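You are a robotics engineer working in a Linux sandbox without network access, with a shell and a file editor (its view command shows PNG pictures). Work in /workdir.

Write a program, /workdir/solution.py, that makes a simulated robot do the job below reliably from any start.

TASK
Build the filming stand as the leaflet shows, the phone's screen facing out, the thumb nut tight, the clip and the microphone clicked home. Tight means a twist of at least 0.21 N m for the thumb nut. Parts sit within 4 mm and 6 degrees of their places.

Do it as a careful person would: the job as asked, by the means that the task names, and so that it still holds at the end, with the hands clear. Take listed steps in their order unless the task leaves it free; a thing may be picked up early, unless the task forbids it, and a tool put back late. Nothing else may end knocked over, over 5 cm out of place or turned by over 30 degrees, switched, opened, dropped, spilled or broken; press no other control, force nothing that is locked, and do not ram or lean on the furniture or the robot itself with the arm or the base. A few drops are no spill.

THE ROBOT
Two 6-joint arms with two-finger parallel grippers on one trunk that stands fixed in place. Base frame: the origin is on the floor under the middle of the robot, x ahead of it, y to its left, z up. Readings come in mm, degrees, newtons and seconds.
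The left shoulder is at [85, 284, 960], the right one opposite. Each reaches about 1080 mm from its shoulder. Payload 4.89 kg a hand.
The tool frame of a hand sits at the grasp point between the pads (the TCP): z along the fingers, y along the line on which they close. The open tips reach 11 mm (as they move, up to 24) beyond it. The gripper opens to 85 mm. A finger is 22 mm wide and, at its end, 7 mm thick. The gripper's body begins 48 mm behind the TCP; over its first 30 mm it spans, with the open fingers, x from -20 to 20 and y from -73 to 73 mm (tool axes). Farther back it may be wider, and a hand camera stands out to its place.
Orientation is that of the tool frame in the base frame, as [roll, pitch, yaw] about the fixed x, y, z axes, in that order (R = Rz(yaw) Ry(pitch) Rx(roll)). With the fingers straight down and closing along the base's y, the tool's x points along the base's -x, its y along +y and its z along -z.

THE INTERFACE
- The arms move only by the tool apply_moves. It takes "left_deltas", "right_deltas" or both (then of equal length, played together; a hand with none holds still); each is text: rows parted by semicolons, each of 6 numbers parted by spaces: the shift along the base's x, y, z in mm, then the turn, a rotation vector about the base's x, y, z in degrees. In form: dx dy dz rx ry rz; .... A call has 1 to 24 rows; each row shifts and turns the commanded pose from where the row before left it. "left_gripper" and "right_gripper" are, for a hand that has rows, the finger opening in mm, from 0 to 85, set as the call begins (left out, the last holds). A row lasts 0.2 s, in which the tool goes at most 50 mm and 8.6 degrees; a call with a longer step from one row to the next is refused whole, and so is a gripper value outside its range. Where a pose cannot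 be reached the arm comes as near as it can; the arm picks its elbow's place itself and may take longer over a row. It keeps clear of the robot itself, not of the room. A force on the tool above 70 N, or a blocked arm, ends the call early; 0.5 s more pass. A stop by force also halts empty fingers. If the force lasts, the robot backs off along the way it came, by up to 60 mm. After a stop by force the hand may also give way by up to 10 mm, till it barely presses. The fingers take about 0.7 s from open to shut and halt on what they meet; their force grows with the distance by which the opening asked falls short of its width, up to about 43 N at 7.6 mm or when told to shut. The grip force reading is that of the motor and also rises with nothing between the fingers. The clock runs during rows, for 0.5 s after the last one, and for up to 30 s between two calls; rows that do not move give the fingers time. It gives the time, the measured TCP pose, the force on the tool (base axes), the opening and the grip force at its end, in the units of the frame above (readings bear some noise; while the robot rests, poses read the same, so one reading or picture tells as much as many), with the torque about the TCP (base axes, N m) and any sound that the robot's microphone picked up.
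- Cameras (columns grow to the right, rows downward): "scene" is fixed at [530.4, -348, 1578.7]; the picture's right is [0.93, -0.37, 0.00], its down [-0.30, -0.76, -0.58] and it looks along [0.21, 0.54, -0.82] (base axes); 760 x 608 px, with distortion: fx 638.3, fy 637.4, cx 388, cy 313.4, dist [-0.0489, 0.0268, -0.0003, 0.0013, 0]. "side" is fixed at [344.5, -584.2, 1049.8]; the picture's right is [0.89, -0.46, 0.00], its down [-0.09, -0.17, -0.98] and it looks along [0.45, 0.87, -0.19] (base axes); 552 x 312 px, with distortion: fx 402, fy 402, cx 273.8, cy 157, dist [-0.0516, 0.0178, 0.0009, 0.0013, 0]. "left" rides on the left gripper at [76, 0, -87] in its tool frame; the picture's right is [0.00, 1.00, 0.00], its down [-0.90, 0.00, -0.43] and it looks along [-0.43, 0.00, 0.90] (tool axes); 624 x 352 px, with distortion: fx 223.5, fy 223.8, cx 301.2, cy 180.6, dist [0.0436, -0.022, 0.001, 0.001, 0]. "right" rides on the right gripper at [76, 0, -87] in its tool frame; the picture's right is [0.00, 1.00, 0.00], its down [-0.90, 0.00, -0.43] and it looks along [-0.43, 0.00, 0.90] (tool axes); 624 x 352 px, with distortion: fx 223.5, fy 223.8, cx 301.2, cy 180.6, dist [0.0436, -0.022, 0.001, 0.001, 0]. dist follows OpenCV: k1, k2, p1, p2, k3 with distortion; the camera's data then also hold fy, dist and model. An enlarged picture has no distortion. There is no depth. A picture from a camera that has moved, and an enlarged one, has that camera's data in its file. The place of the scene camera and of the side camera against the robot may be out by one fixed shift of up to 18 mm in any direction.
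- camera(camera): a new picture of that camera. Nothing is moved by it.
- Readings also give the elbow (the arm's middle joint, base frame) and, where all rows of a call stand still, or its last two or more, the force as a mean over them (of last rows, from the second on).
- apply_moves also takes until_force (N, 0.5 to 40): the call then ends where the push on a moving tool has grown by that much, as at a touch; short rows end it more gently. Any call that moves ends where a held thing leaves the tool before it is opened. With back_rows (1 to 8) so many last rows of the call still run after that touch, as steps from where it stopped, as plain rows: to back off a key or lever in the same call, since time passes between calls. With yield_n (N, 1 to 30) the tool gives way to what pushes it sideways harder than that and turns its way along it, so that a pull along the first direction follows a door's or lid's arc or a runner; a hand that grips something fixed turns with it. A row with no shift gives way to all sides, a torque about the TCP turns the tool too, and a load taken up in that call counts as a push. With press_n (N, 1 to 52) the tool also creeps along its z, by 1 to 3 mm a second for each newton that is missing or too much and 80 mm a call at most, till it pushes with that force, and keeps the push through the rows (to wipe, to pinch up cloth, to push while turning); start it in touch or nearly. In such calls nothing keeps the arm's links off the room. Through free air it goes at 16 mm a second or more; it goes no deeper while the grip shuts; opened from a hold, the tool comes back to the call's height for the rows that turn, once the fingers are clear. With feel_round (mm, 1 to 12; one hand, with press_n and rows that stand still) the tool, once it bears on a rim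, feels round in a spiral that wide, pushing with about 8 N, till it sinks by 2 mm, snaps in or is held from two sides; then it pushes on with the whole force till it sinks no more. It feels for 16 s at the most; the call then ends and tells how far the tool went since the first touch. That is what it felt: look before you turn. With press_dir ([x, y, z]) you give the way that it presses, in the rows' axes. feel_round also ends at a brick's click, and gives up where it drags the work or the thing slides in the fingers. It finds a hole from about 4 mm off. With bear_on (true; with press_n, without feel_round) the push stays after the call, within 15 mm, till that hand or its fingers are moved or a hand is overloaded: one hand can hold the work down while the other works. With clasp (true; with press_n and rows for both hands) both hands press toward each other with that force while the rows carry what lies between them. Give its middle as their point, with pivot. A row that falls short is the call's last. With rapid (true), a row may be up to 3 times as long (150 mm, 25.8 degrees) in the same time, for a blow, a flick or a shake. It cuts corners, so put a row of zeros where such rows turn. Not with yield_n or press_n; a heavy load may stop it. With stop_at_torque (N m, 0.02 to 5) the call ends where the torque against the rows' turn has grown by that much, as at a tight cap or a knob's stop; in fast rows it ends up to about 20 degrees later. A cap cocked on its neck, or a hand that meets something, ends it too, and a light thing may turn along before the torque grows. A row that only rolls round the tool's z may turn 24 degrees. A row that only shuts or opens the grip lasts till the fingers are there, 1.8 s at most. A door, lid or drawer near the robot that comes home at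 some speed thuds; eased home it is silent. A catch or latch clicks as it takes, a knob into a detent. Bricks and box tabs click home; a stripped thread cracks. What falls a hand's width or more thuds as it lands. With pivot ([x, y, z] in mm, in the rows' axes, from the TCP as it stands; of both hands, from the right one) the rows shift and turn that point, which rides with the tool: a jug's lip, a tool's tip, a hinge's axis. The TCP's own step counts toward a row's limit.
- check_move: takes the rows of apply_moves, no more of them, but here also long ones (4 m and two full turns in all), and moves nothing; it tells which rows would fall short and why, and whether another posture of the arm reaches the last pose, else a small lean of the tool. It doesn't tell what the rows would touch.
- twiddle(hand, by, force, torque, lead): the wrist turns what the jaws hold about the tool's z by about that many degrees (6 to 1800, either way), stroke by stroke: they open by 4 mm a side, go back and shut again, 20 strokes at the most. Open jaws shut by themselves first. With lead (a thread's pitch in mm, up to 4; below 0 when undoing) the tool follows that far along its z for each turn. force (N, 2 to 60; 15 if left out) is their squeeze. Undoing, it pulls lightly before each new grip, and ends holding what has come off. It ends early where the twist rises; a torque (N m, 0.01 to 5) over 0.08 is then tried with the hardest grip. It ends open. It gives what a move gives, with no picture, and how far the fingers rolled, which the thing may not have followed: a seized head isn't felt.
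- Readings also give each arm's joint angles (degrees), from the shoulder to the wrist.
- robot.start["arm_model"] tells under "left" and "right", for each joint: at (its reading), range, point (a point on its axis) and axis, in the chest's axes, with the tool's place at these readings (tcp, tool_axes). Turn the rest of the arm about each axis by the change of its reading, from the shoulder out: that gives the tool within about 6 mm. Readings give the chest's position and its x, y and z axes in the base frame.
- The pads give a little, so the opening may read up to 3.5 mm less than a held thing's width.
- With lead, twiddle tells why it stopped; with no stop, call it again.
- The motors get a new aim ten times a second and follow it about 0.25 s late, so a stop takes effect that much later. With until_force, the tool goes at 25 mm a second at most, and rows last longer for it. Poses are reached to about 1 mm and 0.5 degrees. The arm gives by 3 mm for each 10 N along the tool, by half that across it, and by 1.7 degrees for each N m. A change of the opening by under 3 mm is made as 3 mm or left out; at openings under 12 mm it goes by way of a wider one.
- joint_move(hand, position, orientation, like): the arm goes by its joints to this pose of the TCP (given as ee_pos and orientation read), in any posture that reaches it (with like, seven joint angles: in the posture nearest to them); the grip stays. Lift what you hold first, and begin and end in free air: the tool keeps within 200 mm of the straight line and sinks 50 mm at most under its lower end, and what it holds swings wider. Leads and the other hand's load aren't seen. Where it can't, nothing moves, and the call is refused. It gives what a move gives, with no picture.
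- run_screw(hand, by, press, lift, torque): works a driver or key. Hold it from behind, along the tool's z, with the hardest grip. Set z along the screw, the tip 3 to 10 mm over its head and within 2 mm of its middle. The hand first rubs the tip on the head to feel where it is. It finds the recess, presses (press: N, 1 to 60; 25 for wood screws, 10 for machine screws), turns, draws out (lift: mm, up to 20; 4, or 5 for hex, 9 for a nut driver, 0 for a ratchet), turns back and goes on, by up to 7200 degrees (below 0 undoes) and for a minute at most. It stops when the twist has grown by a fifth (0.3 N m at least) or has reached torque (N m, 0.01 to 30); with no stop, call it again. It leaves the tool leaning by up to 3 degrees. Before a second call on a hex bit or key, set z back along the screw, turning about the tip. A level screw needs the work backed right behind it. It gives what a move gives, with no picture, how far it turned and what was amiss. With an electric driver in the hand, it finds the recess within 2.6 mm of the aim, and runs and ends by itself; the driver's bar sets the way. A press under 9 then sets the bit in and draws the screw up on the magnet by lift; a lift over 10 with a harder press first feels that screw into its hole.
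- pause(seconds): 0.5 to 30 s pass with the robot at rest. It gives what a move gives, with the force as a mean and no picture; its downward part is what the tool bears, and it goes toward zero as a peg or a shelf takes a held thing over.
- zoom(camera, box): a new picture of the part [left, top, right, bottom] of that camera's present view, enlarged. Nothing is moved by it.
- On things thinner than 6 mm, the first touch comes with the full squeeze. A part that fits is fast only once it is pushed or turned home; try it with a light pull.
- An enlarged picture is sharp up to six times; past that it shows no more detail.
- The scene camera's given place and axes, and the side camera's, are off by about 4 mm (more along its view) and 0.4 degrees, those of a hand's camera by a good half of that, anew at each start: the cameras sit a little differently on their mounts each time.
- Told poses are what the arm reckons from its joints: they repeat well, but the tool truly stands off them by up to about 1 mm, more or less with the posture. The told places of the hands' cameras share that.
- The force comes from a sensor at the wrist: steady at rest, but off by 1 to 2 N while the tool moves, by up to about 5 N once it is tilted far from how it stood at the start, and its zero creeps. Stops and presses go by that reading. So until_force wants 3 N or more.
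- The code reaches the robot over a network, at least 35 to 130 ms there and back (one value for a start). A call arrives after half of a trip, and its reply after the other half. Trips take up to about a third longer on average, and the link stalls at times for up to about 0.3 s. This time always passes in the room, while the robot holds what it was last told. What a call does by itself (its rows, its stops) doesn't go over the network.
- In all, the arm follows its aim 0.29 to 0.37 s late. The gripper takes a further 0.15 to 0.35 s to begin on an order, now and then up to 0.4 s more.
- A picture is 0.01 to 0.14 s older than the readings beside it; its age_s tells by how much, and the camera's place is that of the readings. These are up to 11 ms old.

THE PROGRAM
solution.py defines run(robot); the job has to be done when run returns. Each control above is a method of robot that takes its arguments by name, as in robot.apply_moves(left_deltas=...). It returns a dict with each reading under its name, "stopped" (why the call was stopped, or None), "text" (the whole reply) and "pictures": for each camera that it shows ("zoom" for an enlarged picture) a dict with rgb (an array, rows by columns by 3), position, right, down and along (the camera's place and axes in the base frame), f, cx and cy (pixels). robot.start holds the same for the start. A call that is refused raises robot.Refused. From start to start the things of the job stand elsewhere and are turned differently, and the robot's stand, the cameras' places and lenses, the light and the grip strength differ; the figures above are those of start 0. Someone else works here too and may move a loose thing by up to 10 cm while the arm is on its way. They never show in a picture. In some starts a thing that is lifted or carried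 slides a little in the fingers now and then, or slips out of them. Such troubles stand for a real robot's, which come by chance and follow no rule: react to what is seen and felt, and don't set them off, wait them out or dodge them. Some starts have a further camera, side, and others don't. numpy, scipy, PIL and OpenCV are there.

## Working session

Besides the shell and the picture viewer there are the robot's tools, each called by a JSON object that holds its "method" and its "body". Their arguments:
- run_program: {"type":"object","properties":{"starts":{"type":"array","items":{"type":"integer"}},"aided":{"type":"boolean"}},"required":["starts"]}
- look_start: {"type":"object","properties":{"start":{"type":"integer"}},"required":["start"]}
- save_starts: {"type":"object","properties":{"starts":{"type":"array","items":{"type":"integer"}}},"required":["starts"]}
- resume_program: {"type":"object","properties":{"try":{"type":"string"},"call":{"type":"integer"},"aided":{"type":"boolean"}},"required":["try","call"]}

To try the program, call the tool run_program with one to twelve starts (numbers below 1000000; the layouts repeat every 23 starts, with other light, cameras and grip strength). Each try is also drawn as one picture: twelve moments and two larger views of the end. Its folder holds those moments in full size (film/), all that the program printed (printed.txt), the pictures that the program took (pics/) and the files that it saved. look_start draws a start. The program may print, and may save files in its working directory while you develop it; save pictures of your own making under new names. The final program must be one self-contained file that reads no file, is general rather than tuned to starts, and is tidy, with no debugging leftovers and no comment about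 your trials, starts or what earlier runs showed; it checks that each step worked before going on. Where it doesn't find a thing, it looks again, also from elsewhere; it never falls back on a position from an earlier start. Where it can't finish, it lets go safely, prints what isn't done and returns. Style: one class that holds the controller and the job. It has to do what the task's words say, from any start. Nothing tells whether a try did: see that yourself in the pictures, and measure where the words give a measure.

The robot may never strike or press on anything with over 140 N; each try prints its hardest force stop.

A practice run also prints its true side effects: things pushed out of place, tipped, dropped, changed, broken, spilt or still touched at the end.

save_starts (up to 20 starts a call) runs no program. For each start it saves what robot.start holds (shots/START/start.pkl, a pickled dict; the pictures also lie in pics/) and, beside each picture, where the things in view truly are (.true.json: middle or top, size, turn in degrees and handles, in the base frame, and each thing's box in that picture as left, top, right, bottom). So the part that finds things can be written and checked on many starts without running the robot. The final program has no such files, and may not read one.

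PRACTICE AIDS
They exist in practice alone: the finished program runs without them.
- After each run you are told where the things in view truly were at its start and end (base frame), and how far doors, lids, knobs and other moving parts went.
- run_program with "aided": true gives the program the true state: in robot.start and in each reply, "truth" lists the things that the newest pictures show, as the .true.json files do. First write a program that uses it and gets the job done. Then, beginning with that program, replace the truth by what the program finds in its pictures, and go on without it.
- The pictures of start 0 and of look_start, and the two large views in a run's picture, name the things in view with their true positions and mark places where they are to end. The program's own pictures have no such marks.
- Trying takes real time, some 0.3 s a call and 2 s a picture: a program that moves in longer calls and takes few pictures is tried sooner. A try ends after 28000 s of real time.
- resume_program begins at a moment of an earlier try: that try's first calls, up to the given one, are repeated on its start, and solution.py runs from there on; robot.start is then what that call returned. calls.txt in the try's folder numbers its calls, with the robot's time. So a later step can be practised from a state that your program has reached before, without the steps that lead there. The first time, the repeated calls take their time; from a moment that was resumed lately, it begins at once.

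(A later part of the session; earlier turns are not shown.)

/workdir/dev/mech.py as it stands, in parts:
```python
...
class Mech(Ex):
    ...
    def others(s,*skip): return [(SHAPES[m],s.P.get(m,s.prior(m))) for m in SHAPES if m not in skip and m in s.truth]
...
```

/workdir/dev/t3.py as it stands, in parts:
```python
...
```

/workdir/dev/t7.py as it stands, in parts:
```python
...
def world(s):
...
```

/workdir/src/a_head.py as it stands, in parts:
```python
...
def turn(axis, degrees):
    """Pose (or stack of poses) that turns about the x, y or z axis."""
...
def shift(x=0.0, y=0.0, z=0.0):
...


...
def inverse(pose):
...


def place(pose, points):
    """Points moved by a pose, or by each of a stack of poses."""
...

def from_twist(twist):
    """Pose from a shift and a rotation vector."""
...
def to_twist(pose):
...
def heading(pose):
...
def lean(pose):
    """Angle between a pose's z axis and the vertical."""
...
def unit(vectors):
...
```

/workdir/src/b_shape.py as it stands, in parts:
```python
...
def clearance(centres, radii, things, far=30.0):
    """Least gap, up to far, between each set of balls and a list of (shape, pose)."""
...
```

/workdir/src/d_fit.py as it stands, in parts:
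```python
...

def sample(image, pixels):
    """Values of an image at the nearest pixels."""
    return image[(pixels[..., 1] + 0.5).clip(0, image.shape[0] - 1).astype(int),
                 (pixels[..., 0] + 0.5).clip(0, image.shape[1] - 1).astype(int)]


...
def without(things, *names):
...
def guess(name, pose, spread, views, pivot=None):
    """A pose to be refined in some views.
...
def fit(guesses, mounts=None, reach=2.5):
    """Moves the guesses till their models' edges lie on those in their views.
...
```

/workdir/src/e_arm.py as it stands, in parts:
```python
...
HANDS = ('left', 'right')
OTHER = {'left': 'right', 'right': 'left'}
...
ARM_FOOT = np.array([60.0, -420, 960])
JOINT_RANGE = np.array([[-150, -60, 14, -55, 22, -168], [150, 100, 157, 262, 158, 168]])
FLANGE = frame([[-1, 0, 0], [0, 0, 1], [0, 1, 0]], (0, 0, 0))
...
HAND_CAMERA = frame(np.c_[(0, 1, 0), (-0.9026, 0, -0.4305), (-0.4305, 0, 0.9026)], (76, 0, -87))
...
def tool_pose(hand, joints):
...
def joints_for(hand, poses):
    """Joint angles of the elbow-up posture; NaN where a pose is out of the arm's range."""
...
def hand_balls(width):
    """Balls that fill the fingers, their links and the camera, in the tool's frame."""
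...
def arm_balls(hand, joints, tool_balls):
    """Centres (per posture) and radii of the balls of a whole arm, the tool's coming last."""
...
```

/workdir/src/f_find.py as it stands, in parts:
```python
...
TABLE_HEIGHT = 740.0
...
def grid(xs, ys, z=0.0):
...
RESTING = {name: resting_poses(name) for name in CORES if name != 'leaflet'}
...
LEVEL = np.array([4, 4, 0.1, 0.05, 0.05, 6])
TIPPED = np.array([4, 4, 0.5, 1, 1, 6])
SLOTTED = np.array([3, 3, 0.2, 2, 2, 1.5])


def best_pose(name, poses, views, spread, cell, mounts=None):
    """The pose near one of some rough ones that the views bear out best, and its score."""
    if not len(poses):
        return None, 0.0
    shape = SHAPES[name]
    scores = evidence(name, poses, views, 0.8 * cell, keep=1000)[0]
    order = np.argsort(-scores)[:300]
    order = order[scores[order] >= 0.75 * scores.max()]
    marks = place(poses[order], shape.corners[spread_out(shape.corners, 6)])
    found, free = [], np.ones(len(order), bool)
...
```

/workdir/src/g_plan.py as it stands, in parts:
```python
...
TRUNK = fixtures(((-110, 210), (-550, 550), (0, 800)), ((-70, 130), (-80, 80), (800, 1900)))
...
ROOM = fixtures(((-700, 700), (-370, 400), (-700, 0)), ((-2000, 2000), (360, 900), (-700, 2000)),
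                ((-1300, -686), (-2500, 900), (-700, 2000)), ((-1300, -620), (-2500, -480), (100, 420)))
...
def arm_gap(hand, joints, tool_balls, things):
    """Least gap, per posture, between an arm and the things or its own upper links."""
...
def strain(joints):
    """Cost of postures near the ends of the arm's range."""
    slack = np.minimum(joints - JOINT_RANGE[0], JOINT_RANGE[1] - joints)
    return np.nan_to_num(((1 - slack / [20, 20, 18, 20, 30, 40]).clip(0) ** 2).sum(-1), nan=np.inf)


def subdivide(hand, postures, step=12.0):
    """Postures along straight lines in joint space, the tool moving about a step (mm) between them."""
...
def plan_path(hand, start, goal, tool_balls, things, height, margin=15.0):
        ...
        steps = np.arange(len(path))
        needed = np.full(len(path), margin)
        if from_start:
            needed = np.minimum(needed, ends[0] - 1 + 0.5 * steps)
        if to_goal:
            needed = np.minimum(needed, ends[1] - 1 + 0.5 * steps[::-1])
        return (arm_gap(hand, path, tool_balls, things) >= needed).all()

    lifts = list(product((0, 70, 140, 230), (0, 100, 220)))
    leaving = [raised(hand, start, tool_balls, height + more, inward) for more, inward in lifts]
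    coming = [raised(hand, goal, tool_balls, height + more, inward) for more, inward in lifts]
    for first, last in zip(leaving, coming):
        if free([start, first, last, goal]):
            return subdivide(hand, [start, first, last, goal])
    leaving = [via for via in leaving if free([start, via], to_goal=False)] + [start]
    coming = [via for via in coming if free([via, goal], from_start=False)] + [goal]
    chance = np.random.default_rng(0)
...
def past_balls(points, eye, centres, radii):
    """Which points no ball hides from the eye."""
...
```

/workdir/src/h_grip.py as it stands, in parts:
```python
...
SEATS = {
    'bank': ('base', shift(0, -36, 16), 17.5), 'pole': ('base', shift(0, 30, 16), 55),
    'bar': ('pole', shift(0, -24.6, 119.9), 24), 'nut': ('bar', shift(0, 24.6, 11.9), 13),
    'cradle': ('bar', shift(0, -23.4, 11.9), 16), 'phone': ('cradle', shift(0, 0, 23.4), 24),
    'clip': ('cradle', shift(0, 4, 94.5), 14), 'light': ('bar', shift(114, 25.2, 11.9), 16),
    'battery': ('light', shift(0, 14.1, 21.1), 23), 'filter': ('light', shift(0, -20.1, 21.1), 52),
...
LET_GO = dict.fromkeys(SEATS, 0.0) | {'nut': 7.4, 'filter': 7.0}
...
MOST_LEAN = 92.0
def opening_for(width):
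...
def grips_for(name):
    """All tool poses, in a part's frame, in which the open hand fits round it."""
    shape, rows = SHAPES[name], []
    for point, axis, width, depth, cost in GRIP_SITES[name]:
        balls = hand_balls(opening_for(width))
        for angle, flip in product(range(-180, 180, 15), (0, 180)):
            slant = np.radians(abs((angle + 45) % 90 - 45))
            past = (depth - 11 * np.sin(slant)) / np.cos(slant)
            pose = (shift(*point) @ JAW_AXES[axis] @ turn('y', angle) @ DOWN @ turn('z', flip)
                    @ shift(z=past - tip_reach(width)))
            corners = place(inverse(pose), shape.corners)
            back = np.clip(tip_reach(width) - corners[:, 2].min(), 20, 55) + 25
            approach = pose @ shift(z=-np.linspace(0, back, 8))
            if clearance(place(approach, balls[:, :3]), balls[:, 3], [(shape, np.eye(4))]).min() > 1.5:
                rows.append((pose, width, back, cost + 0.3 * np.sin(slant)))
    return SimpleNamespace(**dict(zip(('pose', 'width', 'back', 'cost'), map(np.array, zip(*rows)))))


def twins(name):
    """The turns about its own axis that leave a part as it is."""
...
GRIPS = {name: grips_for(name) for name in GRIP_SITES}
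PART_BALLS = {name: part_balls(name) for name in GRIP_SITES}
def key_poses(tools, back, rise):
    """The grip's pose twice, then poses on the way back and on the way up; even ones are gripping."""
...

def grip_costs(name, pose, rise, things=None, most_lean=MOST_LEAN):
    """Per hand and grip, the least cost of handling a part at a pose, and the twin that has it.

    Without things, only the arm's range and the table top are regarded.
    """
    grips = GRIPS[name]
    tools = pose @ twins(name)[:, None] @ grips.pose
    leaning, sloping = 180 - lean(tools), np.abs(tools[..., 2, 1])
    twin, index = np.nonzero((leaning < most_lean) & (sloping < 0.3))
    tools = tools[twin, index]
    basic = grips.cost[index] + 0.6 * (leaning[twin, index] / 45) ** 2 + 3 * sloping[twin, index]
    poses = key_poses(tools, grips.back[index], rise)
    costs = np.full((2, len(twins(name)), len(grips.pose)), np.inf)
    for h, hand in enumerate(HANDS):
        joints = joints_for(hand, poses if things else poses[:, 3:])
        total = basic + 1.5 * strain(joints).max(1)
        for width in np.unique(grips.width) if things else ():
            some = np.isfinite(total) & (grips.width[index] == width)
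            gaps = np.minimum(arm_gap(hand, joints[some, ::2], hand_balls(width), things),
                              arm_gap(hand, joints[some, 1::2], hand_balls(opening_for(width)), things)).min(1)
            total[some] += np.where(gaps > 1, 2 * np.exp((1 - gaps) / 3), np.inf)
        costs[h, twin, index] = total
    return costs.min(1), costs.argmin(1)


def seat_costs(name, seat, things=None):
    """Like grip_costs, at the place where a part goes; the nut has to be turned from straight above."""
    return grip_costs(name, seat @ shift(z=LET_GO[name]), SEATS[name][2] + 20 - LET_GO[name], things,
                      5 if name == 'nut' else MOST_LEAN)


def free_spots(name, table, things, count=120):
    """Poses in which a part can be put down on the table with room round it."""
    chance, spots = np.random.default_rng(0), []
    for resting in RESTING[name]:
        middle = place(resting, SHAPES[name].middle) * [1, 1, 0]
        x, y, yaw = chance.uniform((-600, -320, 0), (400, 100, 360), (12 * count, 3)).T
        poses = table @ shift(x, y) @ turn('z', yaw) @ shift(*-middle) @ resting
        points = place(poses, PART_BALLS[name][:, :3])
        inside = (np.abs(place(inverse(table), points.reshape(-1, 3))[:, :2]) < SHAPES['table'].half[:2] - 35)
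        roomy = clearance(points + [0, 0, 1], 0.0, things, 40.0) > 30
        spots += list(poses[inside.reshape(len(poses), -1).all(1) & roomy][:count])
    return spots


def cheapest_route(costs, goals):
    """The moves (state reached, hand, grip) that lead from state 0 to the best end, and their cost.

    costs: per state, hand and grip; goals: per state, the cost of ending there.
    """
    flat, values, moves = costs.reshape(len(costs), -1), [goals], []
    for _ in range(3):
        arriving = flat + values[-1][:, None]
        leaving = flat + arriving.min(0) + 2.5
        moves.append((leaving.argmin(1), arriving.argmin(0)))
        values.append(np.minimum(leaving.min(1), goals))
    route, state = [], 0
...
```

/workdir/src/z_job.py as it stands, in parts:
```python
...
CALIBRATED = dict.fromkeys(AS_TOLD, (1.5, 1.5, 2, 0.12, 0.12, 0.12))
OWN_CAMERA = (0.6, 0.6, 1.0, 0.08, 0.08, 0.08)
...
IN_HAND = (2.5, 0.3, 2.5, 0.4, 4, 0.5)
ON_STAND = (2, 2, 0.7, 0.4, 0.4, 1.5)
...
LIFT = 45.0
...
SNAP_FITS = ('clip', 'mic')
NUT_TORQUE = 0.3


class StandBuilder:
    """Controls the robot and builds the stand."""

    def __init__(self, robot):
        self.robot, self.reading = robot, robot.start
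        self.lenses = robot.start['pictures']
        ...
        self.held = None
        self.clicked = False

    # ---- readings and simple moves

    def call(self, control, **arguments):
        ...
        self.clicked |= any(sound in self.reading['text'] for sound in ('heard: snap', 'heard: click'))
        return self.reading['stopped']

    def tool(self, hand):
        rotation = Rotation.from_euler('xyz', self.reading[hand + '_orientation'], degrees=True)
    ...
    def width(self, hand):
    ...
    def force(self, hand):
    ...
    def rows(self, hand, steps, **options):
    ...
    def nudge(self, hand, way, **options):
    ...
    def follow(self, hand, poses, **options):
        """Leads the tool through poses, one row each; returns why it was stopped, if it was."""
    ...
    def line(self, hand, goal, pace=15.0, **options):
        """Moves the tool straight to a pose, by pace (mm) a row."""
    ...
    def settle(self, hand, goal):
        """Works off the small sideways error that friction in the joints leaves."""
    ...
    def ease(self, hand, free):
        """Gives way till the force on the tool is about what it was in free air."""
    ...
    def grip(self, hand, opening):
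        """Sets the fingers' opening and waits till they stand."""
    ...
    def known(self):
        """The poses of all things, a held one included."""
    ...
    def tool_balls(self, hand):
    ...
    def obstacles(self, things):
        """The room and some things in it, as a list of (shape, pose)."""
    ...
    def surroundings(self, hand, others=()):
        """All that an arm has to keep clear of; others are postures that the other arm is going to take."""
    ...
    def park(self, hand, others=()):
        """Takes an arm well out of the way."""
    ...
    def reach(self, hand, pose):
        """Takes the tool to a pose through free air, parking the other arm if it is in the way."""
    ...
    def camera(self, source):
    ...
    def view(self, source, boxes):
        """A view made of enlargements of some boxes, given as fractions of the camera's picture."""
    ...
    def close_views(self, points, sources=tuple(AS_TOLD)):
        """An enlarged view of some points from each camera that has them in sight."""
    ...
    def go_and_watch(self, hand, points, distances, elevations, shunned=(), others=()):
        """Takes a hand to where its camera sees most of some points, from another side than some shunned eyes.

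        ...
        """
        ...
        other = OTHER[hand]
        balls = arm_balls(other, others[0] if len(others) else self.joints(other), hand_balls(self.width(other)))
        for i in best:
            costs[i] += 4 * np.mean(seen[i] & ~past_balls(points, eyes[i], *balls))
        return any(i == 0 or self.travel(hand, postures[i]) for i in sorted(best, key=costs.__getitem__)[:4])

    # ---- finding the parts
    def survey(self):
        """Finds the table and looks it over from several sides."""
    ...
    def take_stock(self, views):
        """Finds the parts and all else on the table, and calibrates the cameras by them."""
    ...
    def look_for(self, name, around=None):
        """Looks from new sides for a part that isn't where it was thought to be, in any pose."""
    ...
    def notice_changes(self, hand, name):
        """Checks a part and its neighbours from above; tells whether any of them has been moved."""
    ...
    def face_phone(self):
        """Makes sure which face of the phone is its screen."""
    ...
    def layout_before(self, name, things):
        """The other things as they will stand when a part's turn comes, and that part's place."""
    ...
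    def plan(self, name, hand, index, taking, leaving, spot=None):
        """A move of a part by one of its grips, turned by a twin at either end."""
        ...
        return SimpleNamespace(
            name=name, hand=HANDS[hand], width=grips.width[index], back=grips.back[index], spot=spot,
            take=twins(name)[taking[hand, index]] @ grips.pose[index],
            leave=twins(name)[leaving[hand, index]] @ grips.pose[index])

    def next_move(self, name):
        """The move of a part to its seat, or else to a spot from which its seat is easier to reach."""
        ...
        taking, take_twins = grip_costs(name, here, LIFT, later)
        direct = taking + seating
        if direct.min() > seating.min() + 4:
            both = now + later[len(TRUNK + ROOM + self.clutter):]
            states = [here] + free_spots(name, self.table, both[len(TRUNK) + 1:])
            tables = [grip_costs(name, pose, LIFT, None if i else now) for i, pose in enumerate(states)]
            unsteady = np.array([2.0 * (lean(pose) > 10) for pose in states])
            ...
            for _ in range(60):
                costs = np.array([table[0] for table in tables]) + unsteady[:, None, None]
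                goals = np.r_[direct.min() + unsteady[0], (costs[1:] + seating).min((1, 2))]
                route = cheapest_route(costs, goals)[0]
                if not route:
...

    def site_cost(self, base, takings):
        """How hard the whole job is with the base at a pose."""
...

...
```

```bash
cd /workdir && python - <<'EOF'
p='src/z_job.py'; s=open(p).read()
s=s[:s.index("    def site_cost(")]
s+='''    def site_cost(self, base, takings, thorough=True):
        """How hard the whole job is with the base at a pose."""
        total = 0.0
        for name, taking in takings.items():
            later, seat = self.layout_before(name, self.things | {'base': base})
            seating = seat_costs(name, seat, later if thorough else None)[0]
            detour = np.inf if name in SLOT_PARTS else seating.min() + DETOUR
            total += min((taking + seating).min(), detour, 30) ** 2
        return total ** 0.5

    def base_move(self):
        """A short move of the base that brings all seats within easy reach; None if it stands well."""
        base, room = self.things['base'], self.obstacles(without(self.things, 'base'))
        takings = {name: grip_costs(name, self.things[name], LIFT, self.obstacles(without(self.things, name)))[0]
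                   for name in SEATS}
        move, least, checks = None, self.site_cost(base, takings), 0
        taking, take_twins = grip_costs('base', base, LIFT, room, 35)
        for site, effort in base_sites(base, self.table, room) if least > 11 else ():
            if effort + 5 > least or (checks > 10 and move):
                break
            leaving, leave_twins = grip_costs('base', site, LIFT, room, 35)
            costs = taking + leaving + self.setbacks['base']
            if np.isfinite(costs.min()) and effort + 2 + self.site_cost(site, takings, False) < least:
                cost, checks = effort + costs.min() + self.site_cost(site, takings), checks + 1
                if cost < least:
                    choice = np.unravel_index(costs.argmin(), costs.shape)
                    move, least = self.plan('base', *choice, take_twins, leave_twins, site), cost
        return move

    # ---- handling

    def make_way(self, move):
        """Puts the other arm clear of a move, and where it can watch the seat."""
        name, other = move.name, OTHER[move.hand]
        target = self.layout_before(name, self.things)[1] if move.spot is None else move.spot
        rise = SEATS[name][2] + 8 if move.spot is None else 8
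        start, end = self.things[name] @ move.take, target @ move.leave
        postures = joints_for(move.hand, np.array([
            shift(z=rise) @ end, end, shift(z=rise + 50) @ end, end @ shift(z=-move.back),
            start, start @ shift(z=-move.back), shift(z=170) @ start]))
        postures = postures[~np.isnan(postures[:, 0])]
        if move.spot is None:
            eyes = [(tool_pose(move.hand, postures[0]) @ HAND_CAMERA)[:3, 3], self.camera('scene')[:3, 3]]
            if self.go_and_watch(other, joint_points(name, shift(z=rise) @ target, target),
                                 (220, 300, 400, 520), (10, 25, 40), eyes, postures):
                return
        if arm_gap(other, self.joints(other), self.tool_balls(other), self.surroundings(other, postures)[-1:]) < 20:
            self.park(other, postures)

    def pick_up(self, move):
        """Measures a part from close by, grips it and lifts it; tells whether the hand has it."""
        name, hand = move.name, move.hand
        hover = move.take @ shift(z=-move.back)
        self.grip(hand, opening_for(move.width))
        if not self.reach(hand, self.things[name] @ hover):
            return False
        if self.notice_changes(hand, name):
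            move.outdated = True
            return False
        pose = self.things[name]
        part = guess(name, pose, play(name, pose), self.close_views(place(pose, PART_BALLS[name][:, :3]), [hand]))
        fit([part], reach=3)
        if part.support < 0.3:
            self.look_for(name, pose[:3, 3])
            return False
        self.things[name], goal = part.pose, part.pose @ move.take
        self.line(hand, part.pose @ hover)
        if not self.line(hand, goal, pace=5, until_force=8):
            self.settle(hand, goal)
            off = to_twist(inverse(goal) @ self.tool(hand)) * [1, 0, 1, 0, 1, 0]
            self.grip(hand, SOFT_GRIPS.get(name, 0))
            self.held = SimpleNamespace(name=name, hand=hand, width=move.width, grip=move.leave @ from_twist(off),
                                        origin=goal @ inverse(move.leave))
            self.slipped = False
            if self.holding():
                del self.things[name]
                self.line(hand, shift(z=LIFT) @ self.tool(hand), pace=8)
                return True
        self.let_go(move)
        return False

    def holding(self):
        off = abs(self.width(self.held.hand) - SOFT_GRIPS.get(self.held.name, self.held.width))
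        return not self.slipped and off < min(4, 0.7 * self.held.width)

    def let_go(self, move):
        """Opens the fingers and draws the hand back."""
        self.held = None
        self.grip(move.hand, opening_for(move.width))
        self.line(move.hand, self.tool(move.hand) @ shift(z=-move.back))

    def gauge(self, target, parent=None, earlier=()):
        """Measures the held part in the fingers, together with what it goes on; returns the views."""
        name, hand = self.held.name, self.held.hand
        tool, pose = self.tool(hand), self.known()[name]
        views = self.close_views(joint_points(name, pose, target))
        guesses = [guess(name, pose, IN_HAND, views, tool)]
        if parent:
            guesses.append(guess(parent, self.things[parent], ON_STAND, [*views, *earlier], target))
        fit(guesses, CALIBRATED | {hand: OWN_CAMERA}, reach=3)
        self.held.grip = inverse(guesses[0].pose) @ tool
        if parent:
            self.move_along(parent, guesses[1].pose @ inverse(self.things[parent]))
        return [view for view in views if view.source == hand]

    def move_along(self, name, motion):
        """Corrects the pose of a part of the stand and of all that sits on it."""
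        self.things[name] = motion @ self.things[name]
        for part in self.mounted:
            if SEATS[part][0] == name:
                self.move_along(part, motion)

    def height_over(self, target):
        return (inverse(target) @ self.known()[self.held.name])[2, 3]

    def lower(self, target, end, force, entry=0.0):
        """Lowers the held part toward a place till it bears on something; slowly where a touch is due."""
        heights = [self.height_over(target)]
        while heights[-1] > end:
            near = heights[-1] < end + 9 or abs(heights[-1] - entry) < 5
            heights.append(max(end, heights[-1] - (1.5 if near else 4)))
        self.follow(self.held.hand, list(target @ shift(z=heights[1:]) @ self.held.grip), until_force=force)
        return self.height_over(target)

    def put_down(self, move, spot):
        """Stands the held part on a spot; tells whether it did."""
        hand = move.hand
        if not self.reach(hand, shift(z=LIFT) @ spot @ self.held.grip) or not self.holding():
            return False
        self.gauge(spot)
        self.line(hand, shift(z=25) @ spot @ self.held.grip)
        self.settle(hand, shift(z=25) @ spot @ self.held.grip)
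        free = self.force(hand)
        self.line(hand, shift(z=6) @ spot @ self.held.grip, pace=4, until_force=8)
        if not self.reading['stopped']:
            self.line(hand, shift(z=-4) @ spot @ self.held.grip, pace=1.5, until_force=8)
        if not self.holding() or (self.known()[move.name] - spot)[2, 3] > 6:
            self.line(hand, shift(z=LIFT) @ spot @ self.held.grip)
            return False
        self.ease(hand, free)
        self.things[move.name] = spot
        self.let_go(move)
        return True

    def seat_of(self, name):
        return self.things[SEATS[name][0]] @ SEATS[name][1]

    def come_over(self, move):
        """Brings the held part over its seat by way of a pose from which the seat shows; returns the views."""
        name, hand, depth = move.name, move.hand, SEATS[move.name][2]
        things = self.obstacles(self.things)
        for aside, rise in product((50, 25, 0), (40, 30, 20)):
            above = shift(0, BYPASS.get(name, 0), depth + rise)
            tool = self.seat_of(name) @ above @ self.held.grip
            way = shift(*(unit(tool[:3, 0] * [1, 1, 0])[:, None] * np.linspace(-aside, 0, 4))) @ tool
            joints = joints_for(hand, way)
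            if strain(joints).max() < 3 and arm_gap(hand, joints, self.tool_balls(hand), things).min() > 10:
                break
        if not self.reach(hand, way[0]) or not self.holding():
            return None
        views = self.gauge(self.seat_of(name), SEATS[name][0])
        self.line(hand, self.seat_of(name) @ above @ self.held.grip)
        return views

    def insert(self, move, views):
        """Lines the held part up with its seat and lowers it in; tells whether it went in."""
        name, hand = move.name, move.hand
        parent, _, depth = SEATS[name]
        end = LET_GO[name] - (name != 'filter') * 4
        for attempt in range(4):
            self.line(hand, self.seat_of(name) @ shift(z=depth + 9) @ self.held.grip, pace=5, until_force=8)
            if not self.holding():
                return False
            self.gauge(self.seat_of(name), parent, views)
            entry = self.seat_of(name) @ shift(z=depth + 3) @ self.held.grip
            self.line(hand, entry, pace=4)
            self.settle(hand, entry)
            self.free = self.force(hand)
            height = self.lower(self.seat_of(name), end, 7, depth)
            for _ in range(2):
                if height > LET_GO[name] + SLACK.get(name, 2.5) and self.holding():
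                    if height < depth - 4:
                        self.ease(hand, self.free)
                    elif attempt:
                        self.rows(hand, np.zeros((6, 6)), press_n=9, press_dir=[0, 0, -1], feel_round=4)
                    else:
                        break
                    aside = (self.known()[name] - self.seat_of(name))[:2, 3]
                    self.move_along(parent, shift(*aside))
                    height = self.lower(self.seat_of(name), end, 12)
            if height <= LET_GO[name] + SLACK.get(name, 2.5):
                return True
        return False

    def press_home(self, hand):
        """Pushes straight down, harder and harder, till a click is heard."""
        for _ in range(25):
            if self.clicked or (self.force(hand) - self.free)[2] > MOST_PUSH or self.nudge(hand, (0, 0, -1.6)):
                break
        return self.clicked

    def tighten(self, hand):
        """Screws the held nut down; tells whether it is tight."""
        joints = self.joints(hand)
        for _ in range(6):
            self.call('twiddle', hand=hand, by=1800, force=15, torque=NUT_TORQUE, lead=1.25)
            if 'rose to the torque' in self.reading['text']:
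                return self.height_over(self.seat_of('nut')) < 3.5
        return False

    def put_on(self, move):
        """Mounts the held part; tells whether it sits."""
        name, hand = move.name, move.hand
        self.clicked = False
        views = self.come_over(move)
        if views is None or not self.insert(move, views):
            return False
        if name in SNAP_FITS:
            self.press_home(hand)
        self.ease(hand, self.free)
        if name == 'nut':
            self.tighten(hand)
        self.things[name] = self.seat_of(name)
        self.mounted.append(name)
        self.let_go(move)
        self.offset(name)
        return True

    def offset(self, name):
        """Measures by what shifts and turns a mounted part is off its place; None if it doesn't show there."""
        parent, seat = SEATS[name][0], self.seat_of(name)
        views = self.close_views(joint_points(name, seat, seat @ shift(z=-15), 200))
        part = guess(name, seat, (2, 2, 4, 2, 2, 3), views, seat)
        host = guess(parent, self.things[parent], ON_STAND, views, seat)
        fit([part, host], CALIBRATED, reach=3)
        return to_twist(inverse(host.pose @ SEATS[name][1]) @ part.pose) if part.support > 0.3 else None

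    def carry(self, move):
        """Carries out a move; tells whether the part has arrived."""
        name, hand = move.name, move.hand
        self.make_way(move)
        if self.pick_up(move):
            if self.put_on(move) if move.spot is None else self.put_down(move, move.spot):
                return True
            if self.holding():
                self.line(hand, shift(z=30) @ self.tool(hand))
                if not self.put_down(move, self.held.origin) and self.holding():
                    raise RuntimeError(f'the {name} can be neither mounted nor put back')
            if self.held:
                self.held, lost_at = None, self.tool(hand)[:3, 3]
                self.grip(hand, 85)
                self.look_for(name, lost_at)
                return False
        if not move.outdated:
            self.setbacks[name][HANDS.index(hand), move.index] += 2
        return False

    # ---- the steps

    def bring(self, name, early=False):
        """Mounts a part; if early, only moves it where the growing stand would be in the way."""
        for _ in range(8):
            if name == 'phone':
                self.face_phone()
            move = self.next_move(name)
            if early and (move is None or move.spot is None):
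                return
            if move is None:
                raise RuntimeError(f'the {name} is out of reach')
            if self.carry(move) and move.spot is None:
                return
        raise RuntimeError(f'the {name} would not go on')

    def build(self):
        self.take_stock(self.survey())
        for name in ('base', *SEATS):
            if name not in self.things:
                self.look_for(name)
        for _ in range(4):
            move = self.base_move()
            if move is None or self.carry(move):
                break
        for name in SEATS:
            if name == 'bar':
                for part in list(SEATS)[3:]:
                    if part not in SLOT_PARTS:
                        self.bring(part, early=True)
            self.bring(name)

    def run(self):
        try:
            self.build()
        except (RuntimeError, self.robot.Refused) as trouble:
            print(f'Stopped: {trouble}. Not mounted:', ', '.join(name for name in SEATS if name not in self.mounted))
        for hand in HANDS:
            self.park(hand)


def run(robot):
    StandBuilder(robot).run()
'''
s=s.replace("""        self.clicked = False

    # ---- readings""","""        self.clicked = self.slipped = False
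        self.free = np.zeros(3)
        self.setbacks = {name: np.zeros((2, len(grips.pose))) for name, grips in GRIPS.items()}

    # ---- readings""")
s=s.replace("""        return self.reading['stopped']

    def tool(""","""        self.slipped |= 'left the tool' in (self.reading['stopped'] or '')
        return self.reading['stopped']

    def tool(""")
s=s.replace("""back=grips.back[index], spot=spot,
""","""back=grips.back[index], spot=spot,
            index=index, outdated=False,
""")
s=s.replace("""        direct = taking + seating
        if direct.min() > seating.min() + 4:
            both = now + later[len(TRUNK + ROOM + self.clutter):]
            states = [here] + free_spots(name, self.table, both[len(TRUNK) + 1:])
""","""        direct = taking + seating + self.setbacks[name]
        if direct.min() > seating.min() + DETOUR:
            both = now + later
            states = [here] + free_spots(name, self.table, both, lean(here) < 10)
""")
s=s.replace("""                costs = np.array([table[0] for table in tables]) + unsteady[:, None, None]
""","""                costs = np.array([table[0] for table in tables]) + unsteady[:, None, None]
                costs[0] += self.setbacks[name]
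""")
s=s.replace("""        balls = arm_balls(other, others[0] if len(others) else self.joints(other), hand_balls(self.width(other)))
        for i in best:
            costs[i] += 4 * np.mean(seen[i] & ~past_balls(points, eyes[i], *balls))
""","""        balls = arm_balls(other, others[0] if len(others) else self.joints(other), hand_balls(self.width(other)))
        for i in best:
            own = arm_balls(hand, postures[i], self.tool_balls(hand))
            costs[i] += 4 * np.mean(seen[i] & ~(past_balls(points, eyes[i], *balls) & past_balls(points, eyes[i], *own)))
""")
s=s.replace("""NUT_TORQUE = 0.3
""","""NUT_TORQUE = 0.3
MOST_PUSH = 50.0
DETOUR = 4.0
SOFT_GRIPS = {'foam': 32.0}
# Parts that pass close by a taller neighbour come in from this far off along their y axis.
BYPASS = {'phone': -20, 'battery': 20}
SLACK = {'clip': 5.0, 'mic': 5.0}
""")
open(p,'w').write(s)

p='src/f_find.py'; s=open(p).read()
s=s.replace('''SLOTTED = np.array([3, 3, 0.2, 2, 2, 1.5])
''','''SLOTTED = np.array([3, 3, 0.2, 2, 2, 1.5])
SLOT_PARTS = ('phone', 'filter')
# How things are laid out, if not simply upright on the table.
AS_LAID_OUT = {'leaflet': [shift(z=3) @ turn('x', -29.5)], 'mic': RESTING['mic'][:2], 'phone': [], 'filter': []}


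def play(name, pose):
    """How far a loose thing may be off a pose found for it."""
    if name in SLOT_PARTS and lean(pose) < 20:
        return SLOTTED
    return TIPPED if lean(pose) > 1 else LEVEL
''')
open(p,'w').write(s)

p='src/d_fit.py'; s=open(p).read()
s=s.replace('''def sample(image''','''def picture_spots(lens, local):
    """Where points in a camera's frame lie in its plain picture, as fractions of the picture's size."""
    flat = local[..., :2] / local[..., 2:].clip(1)
    square = (flat ** 2).sum(-1, keepdims=True).clip(None, 2.5)
    pixels = flat * (1 + square * (lens['dist'][0] + square * lens['dist'][1])) * lens['f'] + (lens['cx'], lens['cy'])
    return pixels / lens['rgb'].shape[1::-1]


def sample(image''')
open(p,'w').write(s)

p='src/e_arm.py'; s=open(p).read()
s=s.replace("[-150, -60, 14, -55, 22, -168]","[-150, -60, 10, -55, 22, -168]")
open(p,'w').write(s)

p='src/g_plan.py'; s=open(p).read()
s=s.replace('''    slack = np.minimum(joints - JOINT_RANGE[0], JOINT_RANGE[1] - joints)
    return np.nan_to_num(((1 - slack / [20, 20, 18, 20, 30, 40]).clip(0) ** 2).sum(-1), nan=np.inf)
''','''    slack = np.minimum((joints - JOINT_RANGE[0]) / [20, 20, 25, 20, 30, 30],
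                       (JOINT_RANGE[1] - joints) / [20, 20, 6, 20, 30, 30])
    return np.nan_to_num(((1 - slack).clip(0) ** 2 + 3 * (1 - 2.5 * slack).clip(0) ** 2).sum(-1), nan=np.inf)
''')
s=s.replace('''    lifts = list(product(''','''    if np.linalg.norm(np.diff(tool_pose(hand, np.array([start, goal]))[:, :3, 3], axis=0)) < 120 and free([start, goal]):
        return subdivide(hand, [start, goal])
    lifts = list(product(''')
open(p,'w').write(s)

p='src/h_grip.py'; s=open(p).read()
a=s.index("def free_spots"); b=s.index("def cheapest_route")
s=s[:a]+'''def room_at(poses, points, table, things):
    """Per pose, how far some points of a part are from the table's edges and from what stands on it."""
    points = place(poses, points)
    to_edge = SHAPES['table'].half[:2] - np.abs(place(inverse(table), points.reshape(-1, 3))[:, :2])
    standing = [(shape, pose) for shape, pose in things if place(pose, shape.middle)[2] > TABLE_HEIGHT]
    return np.minimum(to_edge.reshape(len(poses), -1).min(1), clearance(points, 0.0, standing, 40.0))


def free_spots(name, table, things, upright, count=120):
    """Poses in which a part can be put down on the table with room round it."""
    chance, spots = np.random.default_rng(0), []
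    for resting in RESTING[name]:
        if lean(resting) < 10 or not (upright or name in SLOT_PARTS):
            middle = place(resting, SHAPES[name].middle) * [1, 1, 0]
            x, y, yaw = chance.uniform((-600, -320, 0), (400, 100, 360), (15 * count, 3)).T
            poses = table @ shift(x, y) @ turn('z', yaw) @ shift(*-middle) @ resting
            spots += list(poses[room_at(poses, PART_BALLS[name][:, :3], table, things) > 30][:count])
    return spots


def base_sites(base, table, things):
    """Free poses for the base near the one it has, each with the effort of the move; easy ones first."""
    steps = np.r_[-200:-49:20, -40:41:10, 60:201:20]
    x, y, yaw = np.array(list(product(steps, steps, (0, -12, 12, -25, 25, -50, 50, -90, 90, 180))), float).T
    sites = shift(x, y) @ base @ turn('z', yaw)
    efforts = np.hypot(x, y) / 60 + np.abs(yaw) / 50 + 2 * ((np.hypot(x, y) > 45) | (np.abs(yaw) > 25))
    plate = grid(np.linspace(-72, 72, 9), np.linspace(-55, 55, 7), 8).reshape(-1, 3)
    free = np.flatnonzero(room_at(sites, plate, table, things) > 17)
    return [(sites[i], efforts[i]) for i in free[np.argsort(efforts[free])]]


def joint_points(name, pose, target, height=60):
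    """Points on the lower end of a part, both where it is and where it is going."""
    points = PART_BALLS[name][:, :3]
    return place(np.array([pose, target]), points[points[:, 2] < height]).reshape(-1, 3)


'''+s[b:]
open(p,'w').write(s)
EOF
cat > dev/t9.py <<'EOF'
from t7 import *
for s in map(int,sys.argv[1:]):
    b,th=world(s);t=time.time();o=[]
    m=b.base_move()
    if m: o.append('BASE %s %s %.0f'%(m.hand,(m.spot-b.things['base'])[:2,3].round(),(heading(m.spot)-heading(b.things['base'])+180)%360-180));b.things['base']=m.spot
    o.append('%.0fs'%(time.time()-t))
    def do(n,early):
        for k in range(4):
            m=b.next_move(n)
            if m is None: o.append(n+' NONE');break
            if m.spot is None:
                if not early: o.append('%s %s %d/%d'%(n,m.hand[0],180-lean(b.things[n]@m.take)+.5,180-lean(b.seat_of(n)@m.leave)+.5))
                break
            o.append('[%s %s %d>%s%d]'%(n,m.hand[0],180-lean(b.things[n]@m.take)+.5,m.spot[:2,3].round().astype(int),lean(m.spot)));b.things[n]=m.spot
    for n in SEATS:
        if n=='bar':
            for p in list(SEATS)[3:]:
                if p not in SLOT_PARTS: do(p,True)
        do(n,False);b.things[n]=b.seat_of(n);b.mounted.append(n)
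    print(s,'%.0fs'%(time.time()-t),'; '.join(o),flush=True)
EOF
cd dev; export OMP_NUM_THREADS=1; (python t9.py 0 2 4 6 8 10 > o1.txt 2>&1 &) ; python t9.py 1 3 5 7 9 11 > o2.txt 2>&1; sleep 10; cat o1.txt o2.txt
```

```text
0 47s 1s; bank l 0/0; pole l 15/15; nut NONE; mic NONE; bar l 15/15; nut NONE; cradle l 15/15; phone NONE; clip l 0/0; light l 0/0; battery l 45/45; filter r 30/30; mic NONE; foam r 15/15
2 7s 1s; bank r 0/0; pole r 0/0; bar r 15/15; nut r 0/0; cradle r 0/0; phone r 0/0; clip r 15/15; light r 0/0; battery r 0/0; filter r 15/15; mic r 4/90; foam r 0/0
4 20s 1s; bank l 0/0; pole l 15/15; [nut r 30>[ 671 -174]0]; [cradle r 0>[ 732 -107]0]; [light l 15>[760 476]0]; bar l 15/15; nut l 0/0; cradle l 0/0; phone l 1/0; clip l 15/15; light l 15/15; battery l 15/15; filter r 45/45; mic l 49/45; foam l 0/0
6 5s 1s; bank l 0/0; pole l 15/15; mic NONE; bar l 15/15; nut l 0/0; cradle r 30/30; phone l 0/0; clip r 30/30; light l 0/0; battery l 60/60; filter r 46/45; mic NONE; foam r 0/0
8 27s BASE left [-20.  10.] -12; 21s; bank l 15/15; pole l 60/60; nut NONE; [cradle r 30>[699 206]0]; battery NONE; [mic l 26>[743  88]94]; bar l 0/0; nut NONE; cradle l 15/15; phone r 30/30; clip l 15/15; light l 15/15; battery NONE; filter r 30/30; mic l 34/60; foam l 15/15
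10 47s 2s; bank r 0/0; pole r 0/0; mic NONE; bar r 15/15; nut r 0/0; cradle r 0/0; phone r 0/0; clip r 15/15; light r 0/0; battery r 0/0; filter r 15/15; mic NONE; foam r 0/0
1 22s 1s; bank l 15/15; pole l 0/0; [nut l 30>[708 -28]0]; bar l 15/15; nut l 0/0; cradle r 15/15; phone l 0/0; clip l 15/15; light l 15/15; battery l 0/0; filter r 15/15; mic l 34/60; foam l 30/30
3 12s 1s; bank r 15/15; pole l 30/30; [nut r 30>[711  67]0]; [cradle l 30>[ 734 -205]0]; [battery l 45>[726 322]0]; bar l 15/15; nut l 0/0; cradle r 15/15; phone NONE; clip l 15/15; light l 0/0; battery l 0/0; filter r 45/45; mic l 49/45; foam l 30/30
5 29s BASE left [-10.   0.] 0; 7s; bank l 0/0; pole l 15/15; nut NONE; [cradle r 30>[699 120]0]; [battery r 0>[ 824 -189]0]; bar l 15/15; nut NONE; cradle l 15/15; phone l 0/0; clip l 15/15; light l 15/15; battery r 15/15; filter r 30/30; mic l 49/45; foam l 15/15
7 3s 1s; bank r 0/0; pole r 0/0; bar r 15/15; nut r 0/0; cradle r 0/0; phone r 0/0; clip r 15/15; light r 0/0; battery r 0/0; filter r 15/15; mic r 49/45; foam r 0/0
9 43s 1s; bank r 0/0; pole r 30/30; mic NONE; bar r 15/15; nut r 0/0; cradle r 0/0; phone r 0/0; clip r 15/15; light r 30/30; battery r 0/0; filter r 16/15; mic NONE; foam r 15/15
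11 34s BASE left [-30.  20.] 0; 19s; bank NONE; pole l 15/15; [nut l 45>[732 -37]0]; bar l 15/15; nut l 0/0; cradle r 30/30; phone l 14/15; clip l 0/0; light l 15/15; battery l 15/15; filter r 16/15; mic l 19/75; foam l 15/15
```

```bash
cd /workdir && python - <<'EOF'
p='src/h_grip.py'; s=open(p).read()
a=s.index("def grip_costs"); b=s.index("def seat_costs")
s=s[:a]+'''def standing(things):
    """Those things that reach up from the table, as against the table and what is below it."""
    return [(shape, pose) for shape, pose in things if place(pose, shape.middle)[2] > TABLE_HEIGHT]


def grip_costs(name, pose, rise, things=None, most_lean=MOST_LEAN):
    """Per hand and grip, the least cost of handling a part at a pose, and the twin that has it.

    Without things, only the arm's range and the table top are regarded.
    """
    grips = GRIPS[name]
    tools = pose @ twins(name)[:, None] @ grips.pose
    leaning, sloping = 180 - lean(tools), np.abs(tools[..., 2, 1])
    twin, index = np.nonzero((leaning < most_lean) & (sloping < 0.3))
    tools, balls = tools[twin, index], grips.balls[index]
    lowest = ((balls[..., :3] * tools[:, None, 2, :3]).sum(-1) - balls[..., 3]).min(1) + tools[:, 2, 3]
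    twin, index, tools = (array[lowest > TABLE_HEIGHT + 0.8] for array in (twin, index, tools))
    basic = grips.cost[index] + 0.6 * (leaning[twin, index] / 45) ** 2 + 3 * sloping[twin, index]
    poses = key_poses(tools, grips.back[index], rise)
    costs = np.full((2, len(twins(name)), len(grips.pose)), np.inf)
    for h, hand in enumerate(HANDS):
        joints = joints_for(hand, poses if things else poses[:, 3:])
        total = basic + strain(joints).max(1)
        for width in np.unique(grips.width) if things else ():
            some = np.isfinite(total) & (grips.width[index] == width)
            shut, wide = hand_balls(width), hand_balls(opening_for(width))
            gaps = np.minimum(arm_gap(hand, joints[some, ::2], shut, standing(things)),
                              arm_gap(hand, joints[some, 1::2], wide, standing(things))).min(1)
            clear = (gaps > 1) & (arm_gap(hand, joints[some, 0], shut, things) > 0)
            total[some] += np.where(clear, 2 * np.exp((1 - gaps) / 3), np.inf)
        costs[h, twin, index] = total
    return costs.min(1), costs.argmin(1)


'''+s[b:]
s=s.replace('''    standing = [(shape, pose) for shape, pose in things if place(pose, shape.middle)[2] > TABLE_HEIGHT]
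    return np.minimum(to_edge.reshape(len(poses), -1).min(1), clearance(points, 0.0, standing, 40.0))''','''    return np.minimum(to_edge.reshape(len(poses), -1).min(1), clearance(points, 0.0, standing(things), 40.0))''')
s=s.replace('''                rows.append((pose, width, back, cost + 0.3 * np.sin(slant)))
    return SimpleNamespace(**dict(zip(('pose', 'width', 'back', 'cost'), map(np.array, zip(*rows)))))''','''                rows.append((pose, width, back, cost + 0.5 * np.sin(slant), np.vstack([balls, hand_balls(width)])))
    return SimpleNamespace(**dict(zip(('pose', 'width', 'back', 'cost', 'balls'), map(np.array, zip(*rows)))))''')
open(p,'w').write(s)
EOF
cd dev; cat > t10.py <<'EOF'
from t7 import *
for s,n in ((0,'nut'),(0,'mic'),(10,'mic'),(11,'bank'),(8,'battery')):
    b,th=world(s);later,seat=b.layout_before(n,b.things);now=b.obstacles(without(b.things,n))
    sp=free_spots(n,b.table,now+later,lean(b.things[n])<10);c0=grip_costs(n,b.things[n],LIFT,now)[0];c1=seat_costs(n,seat,later)[0]
    t=time.time();C=np.array([grip_costs(n,p,LIFT)[0] for p in sp]);t=time.time()-t
    print(s,n,len(sp),'%.1fs'%t,c0.min(1),np.isfinite(c0).sum(1),c1.min(1),'first',np.sort((C+c0).min((1,2)))[:3],'second',np.sort((C+c1).min((1,2)))[:3],'both',np.sort((C+c0).min((1,2))+(C+c1).min((1,2)))[:9])
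    print(np.histogram2d(*np.array([place(inverse(b.table),p[:3,3])[:2] for p in sp]).T,bins=(10,4),range=((-600,400),(-320,100)))[0].T.astype(int))
EOF
OMP_NUM_THREADS=1 python t10.py
```

```text
0 nut 120 0.6s [0.67  inf] [12  0] [0.05 0.05] first [1.18 1.18 1.18] second [0.05 0.05 0.05] both [1.23 1.23 1.23 1.23 1.23 1.23 1.23 1.23 1.23]
[[ 6  8  1  0  0  1  0  7  0  1]
 [ 7  1  0  0  0  0  0  0  0  1]
 [10  3  0  7  1  0  2  3  0  0]
 [10  2  4  7  7  5  8  8  6  4]]
0 mic 360 1.4s [0.16  inf] [16  0] [0.03 0.03] first [0.16 0.16 0.16] second [0.03 0.03 0.03] both [2.12 2.12 2.12 2.12 2.12 2.12 2.12 2.12 2.12]
[[18 17  4  0  0  3  0 11  0  2]
 [21  7  0  0  0  0  0  1  0  2]
 [22 18  6 23  5  0 11  8  0  0]
 [32 26 12 14  7  1 24 32 12  8]]
10 mic 360 1.4s [ inf 0.01] [ 0 14] [ inf 0.03] first [0.02 0.02 0.02] second [0.03 0.03 0.03] both [1.98 1.98 1.98 1.98 1.98 1.98 1.98 1.98 1.98]
[[29 19  8  3  5  4  5 22  6  0]
 [11 20  0 10  2  0  0  0  0  0]
 [ 6  6  9 32 11 13  0  1  0  0]
 [29 28 12 16 11 13  2  8  8  3]]
11 bank 120 0.2s [inf inf] [0 0] [0.02 0.21] first [inf inf inf] second [0.02 0.02 0.02] both [inf inf inf inf inf inf inf inf inf]
[[ 2  0  2  0  6  7  0  0  0  0]
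 [ 7  0  0  0  0  0  0  0  0  0]
 [20  0  3  0  0  0  0  0  0  0]
 [31 18  3  0  0  0  0  6  9  6]]
8 battery 120 0.2s [inf inf] [0 0] [inf inf] first [inf inf inf] second [inf inf inf] both [inf inf inf inf inf inf inf inf inf]
[[ 4  0  0 10  7  0  0  0  0  0]
 [10  5  0  0  0  0  0  4  0  0]
 [ 8 10  0  0  0  1  4  2  0  4]
 [11 16  0  3  0  9  3  0  3  6]]
```

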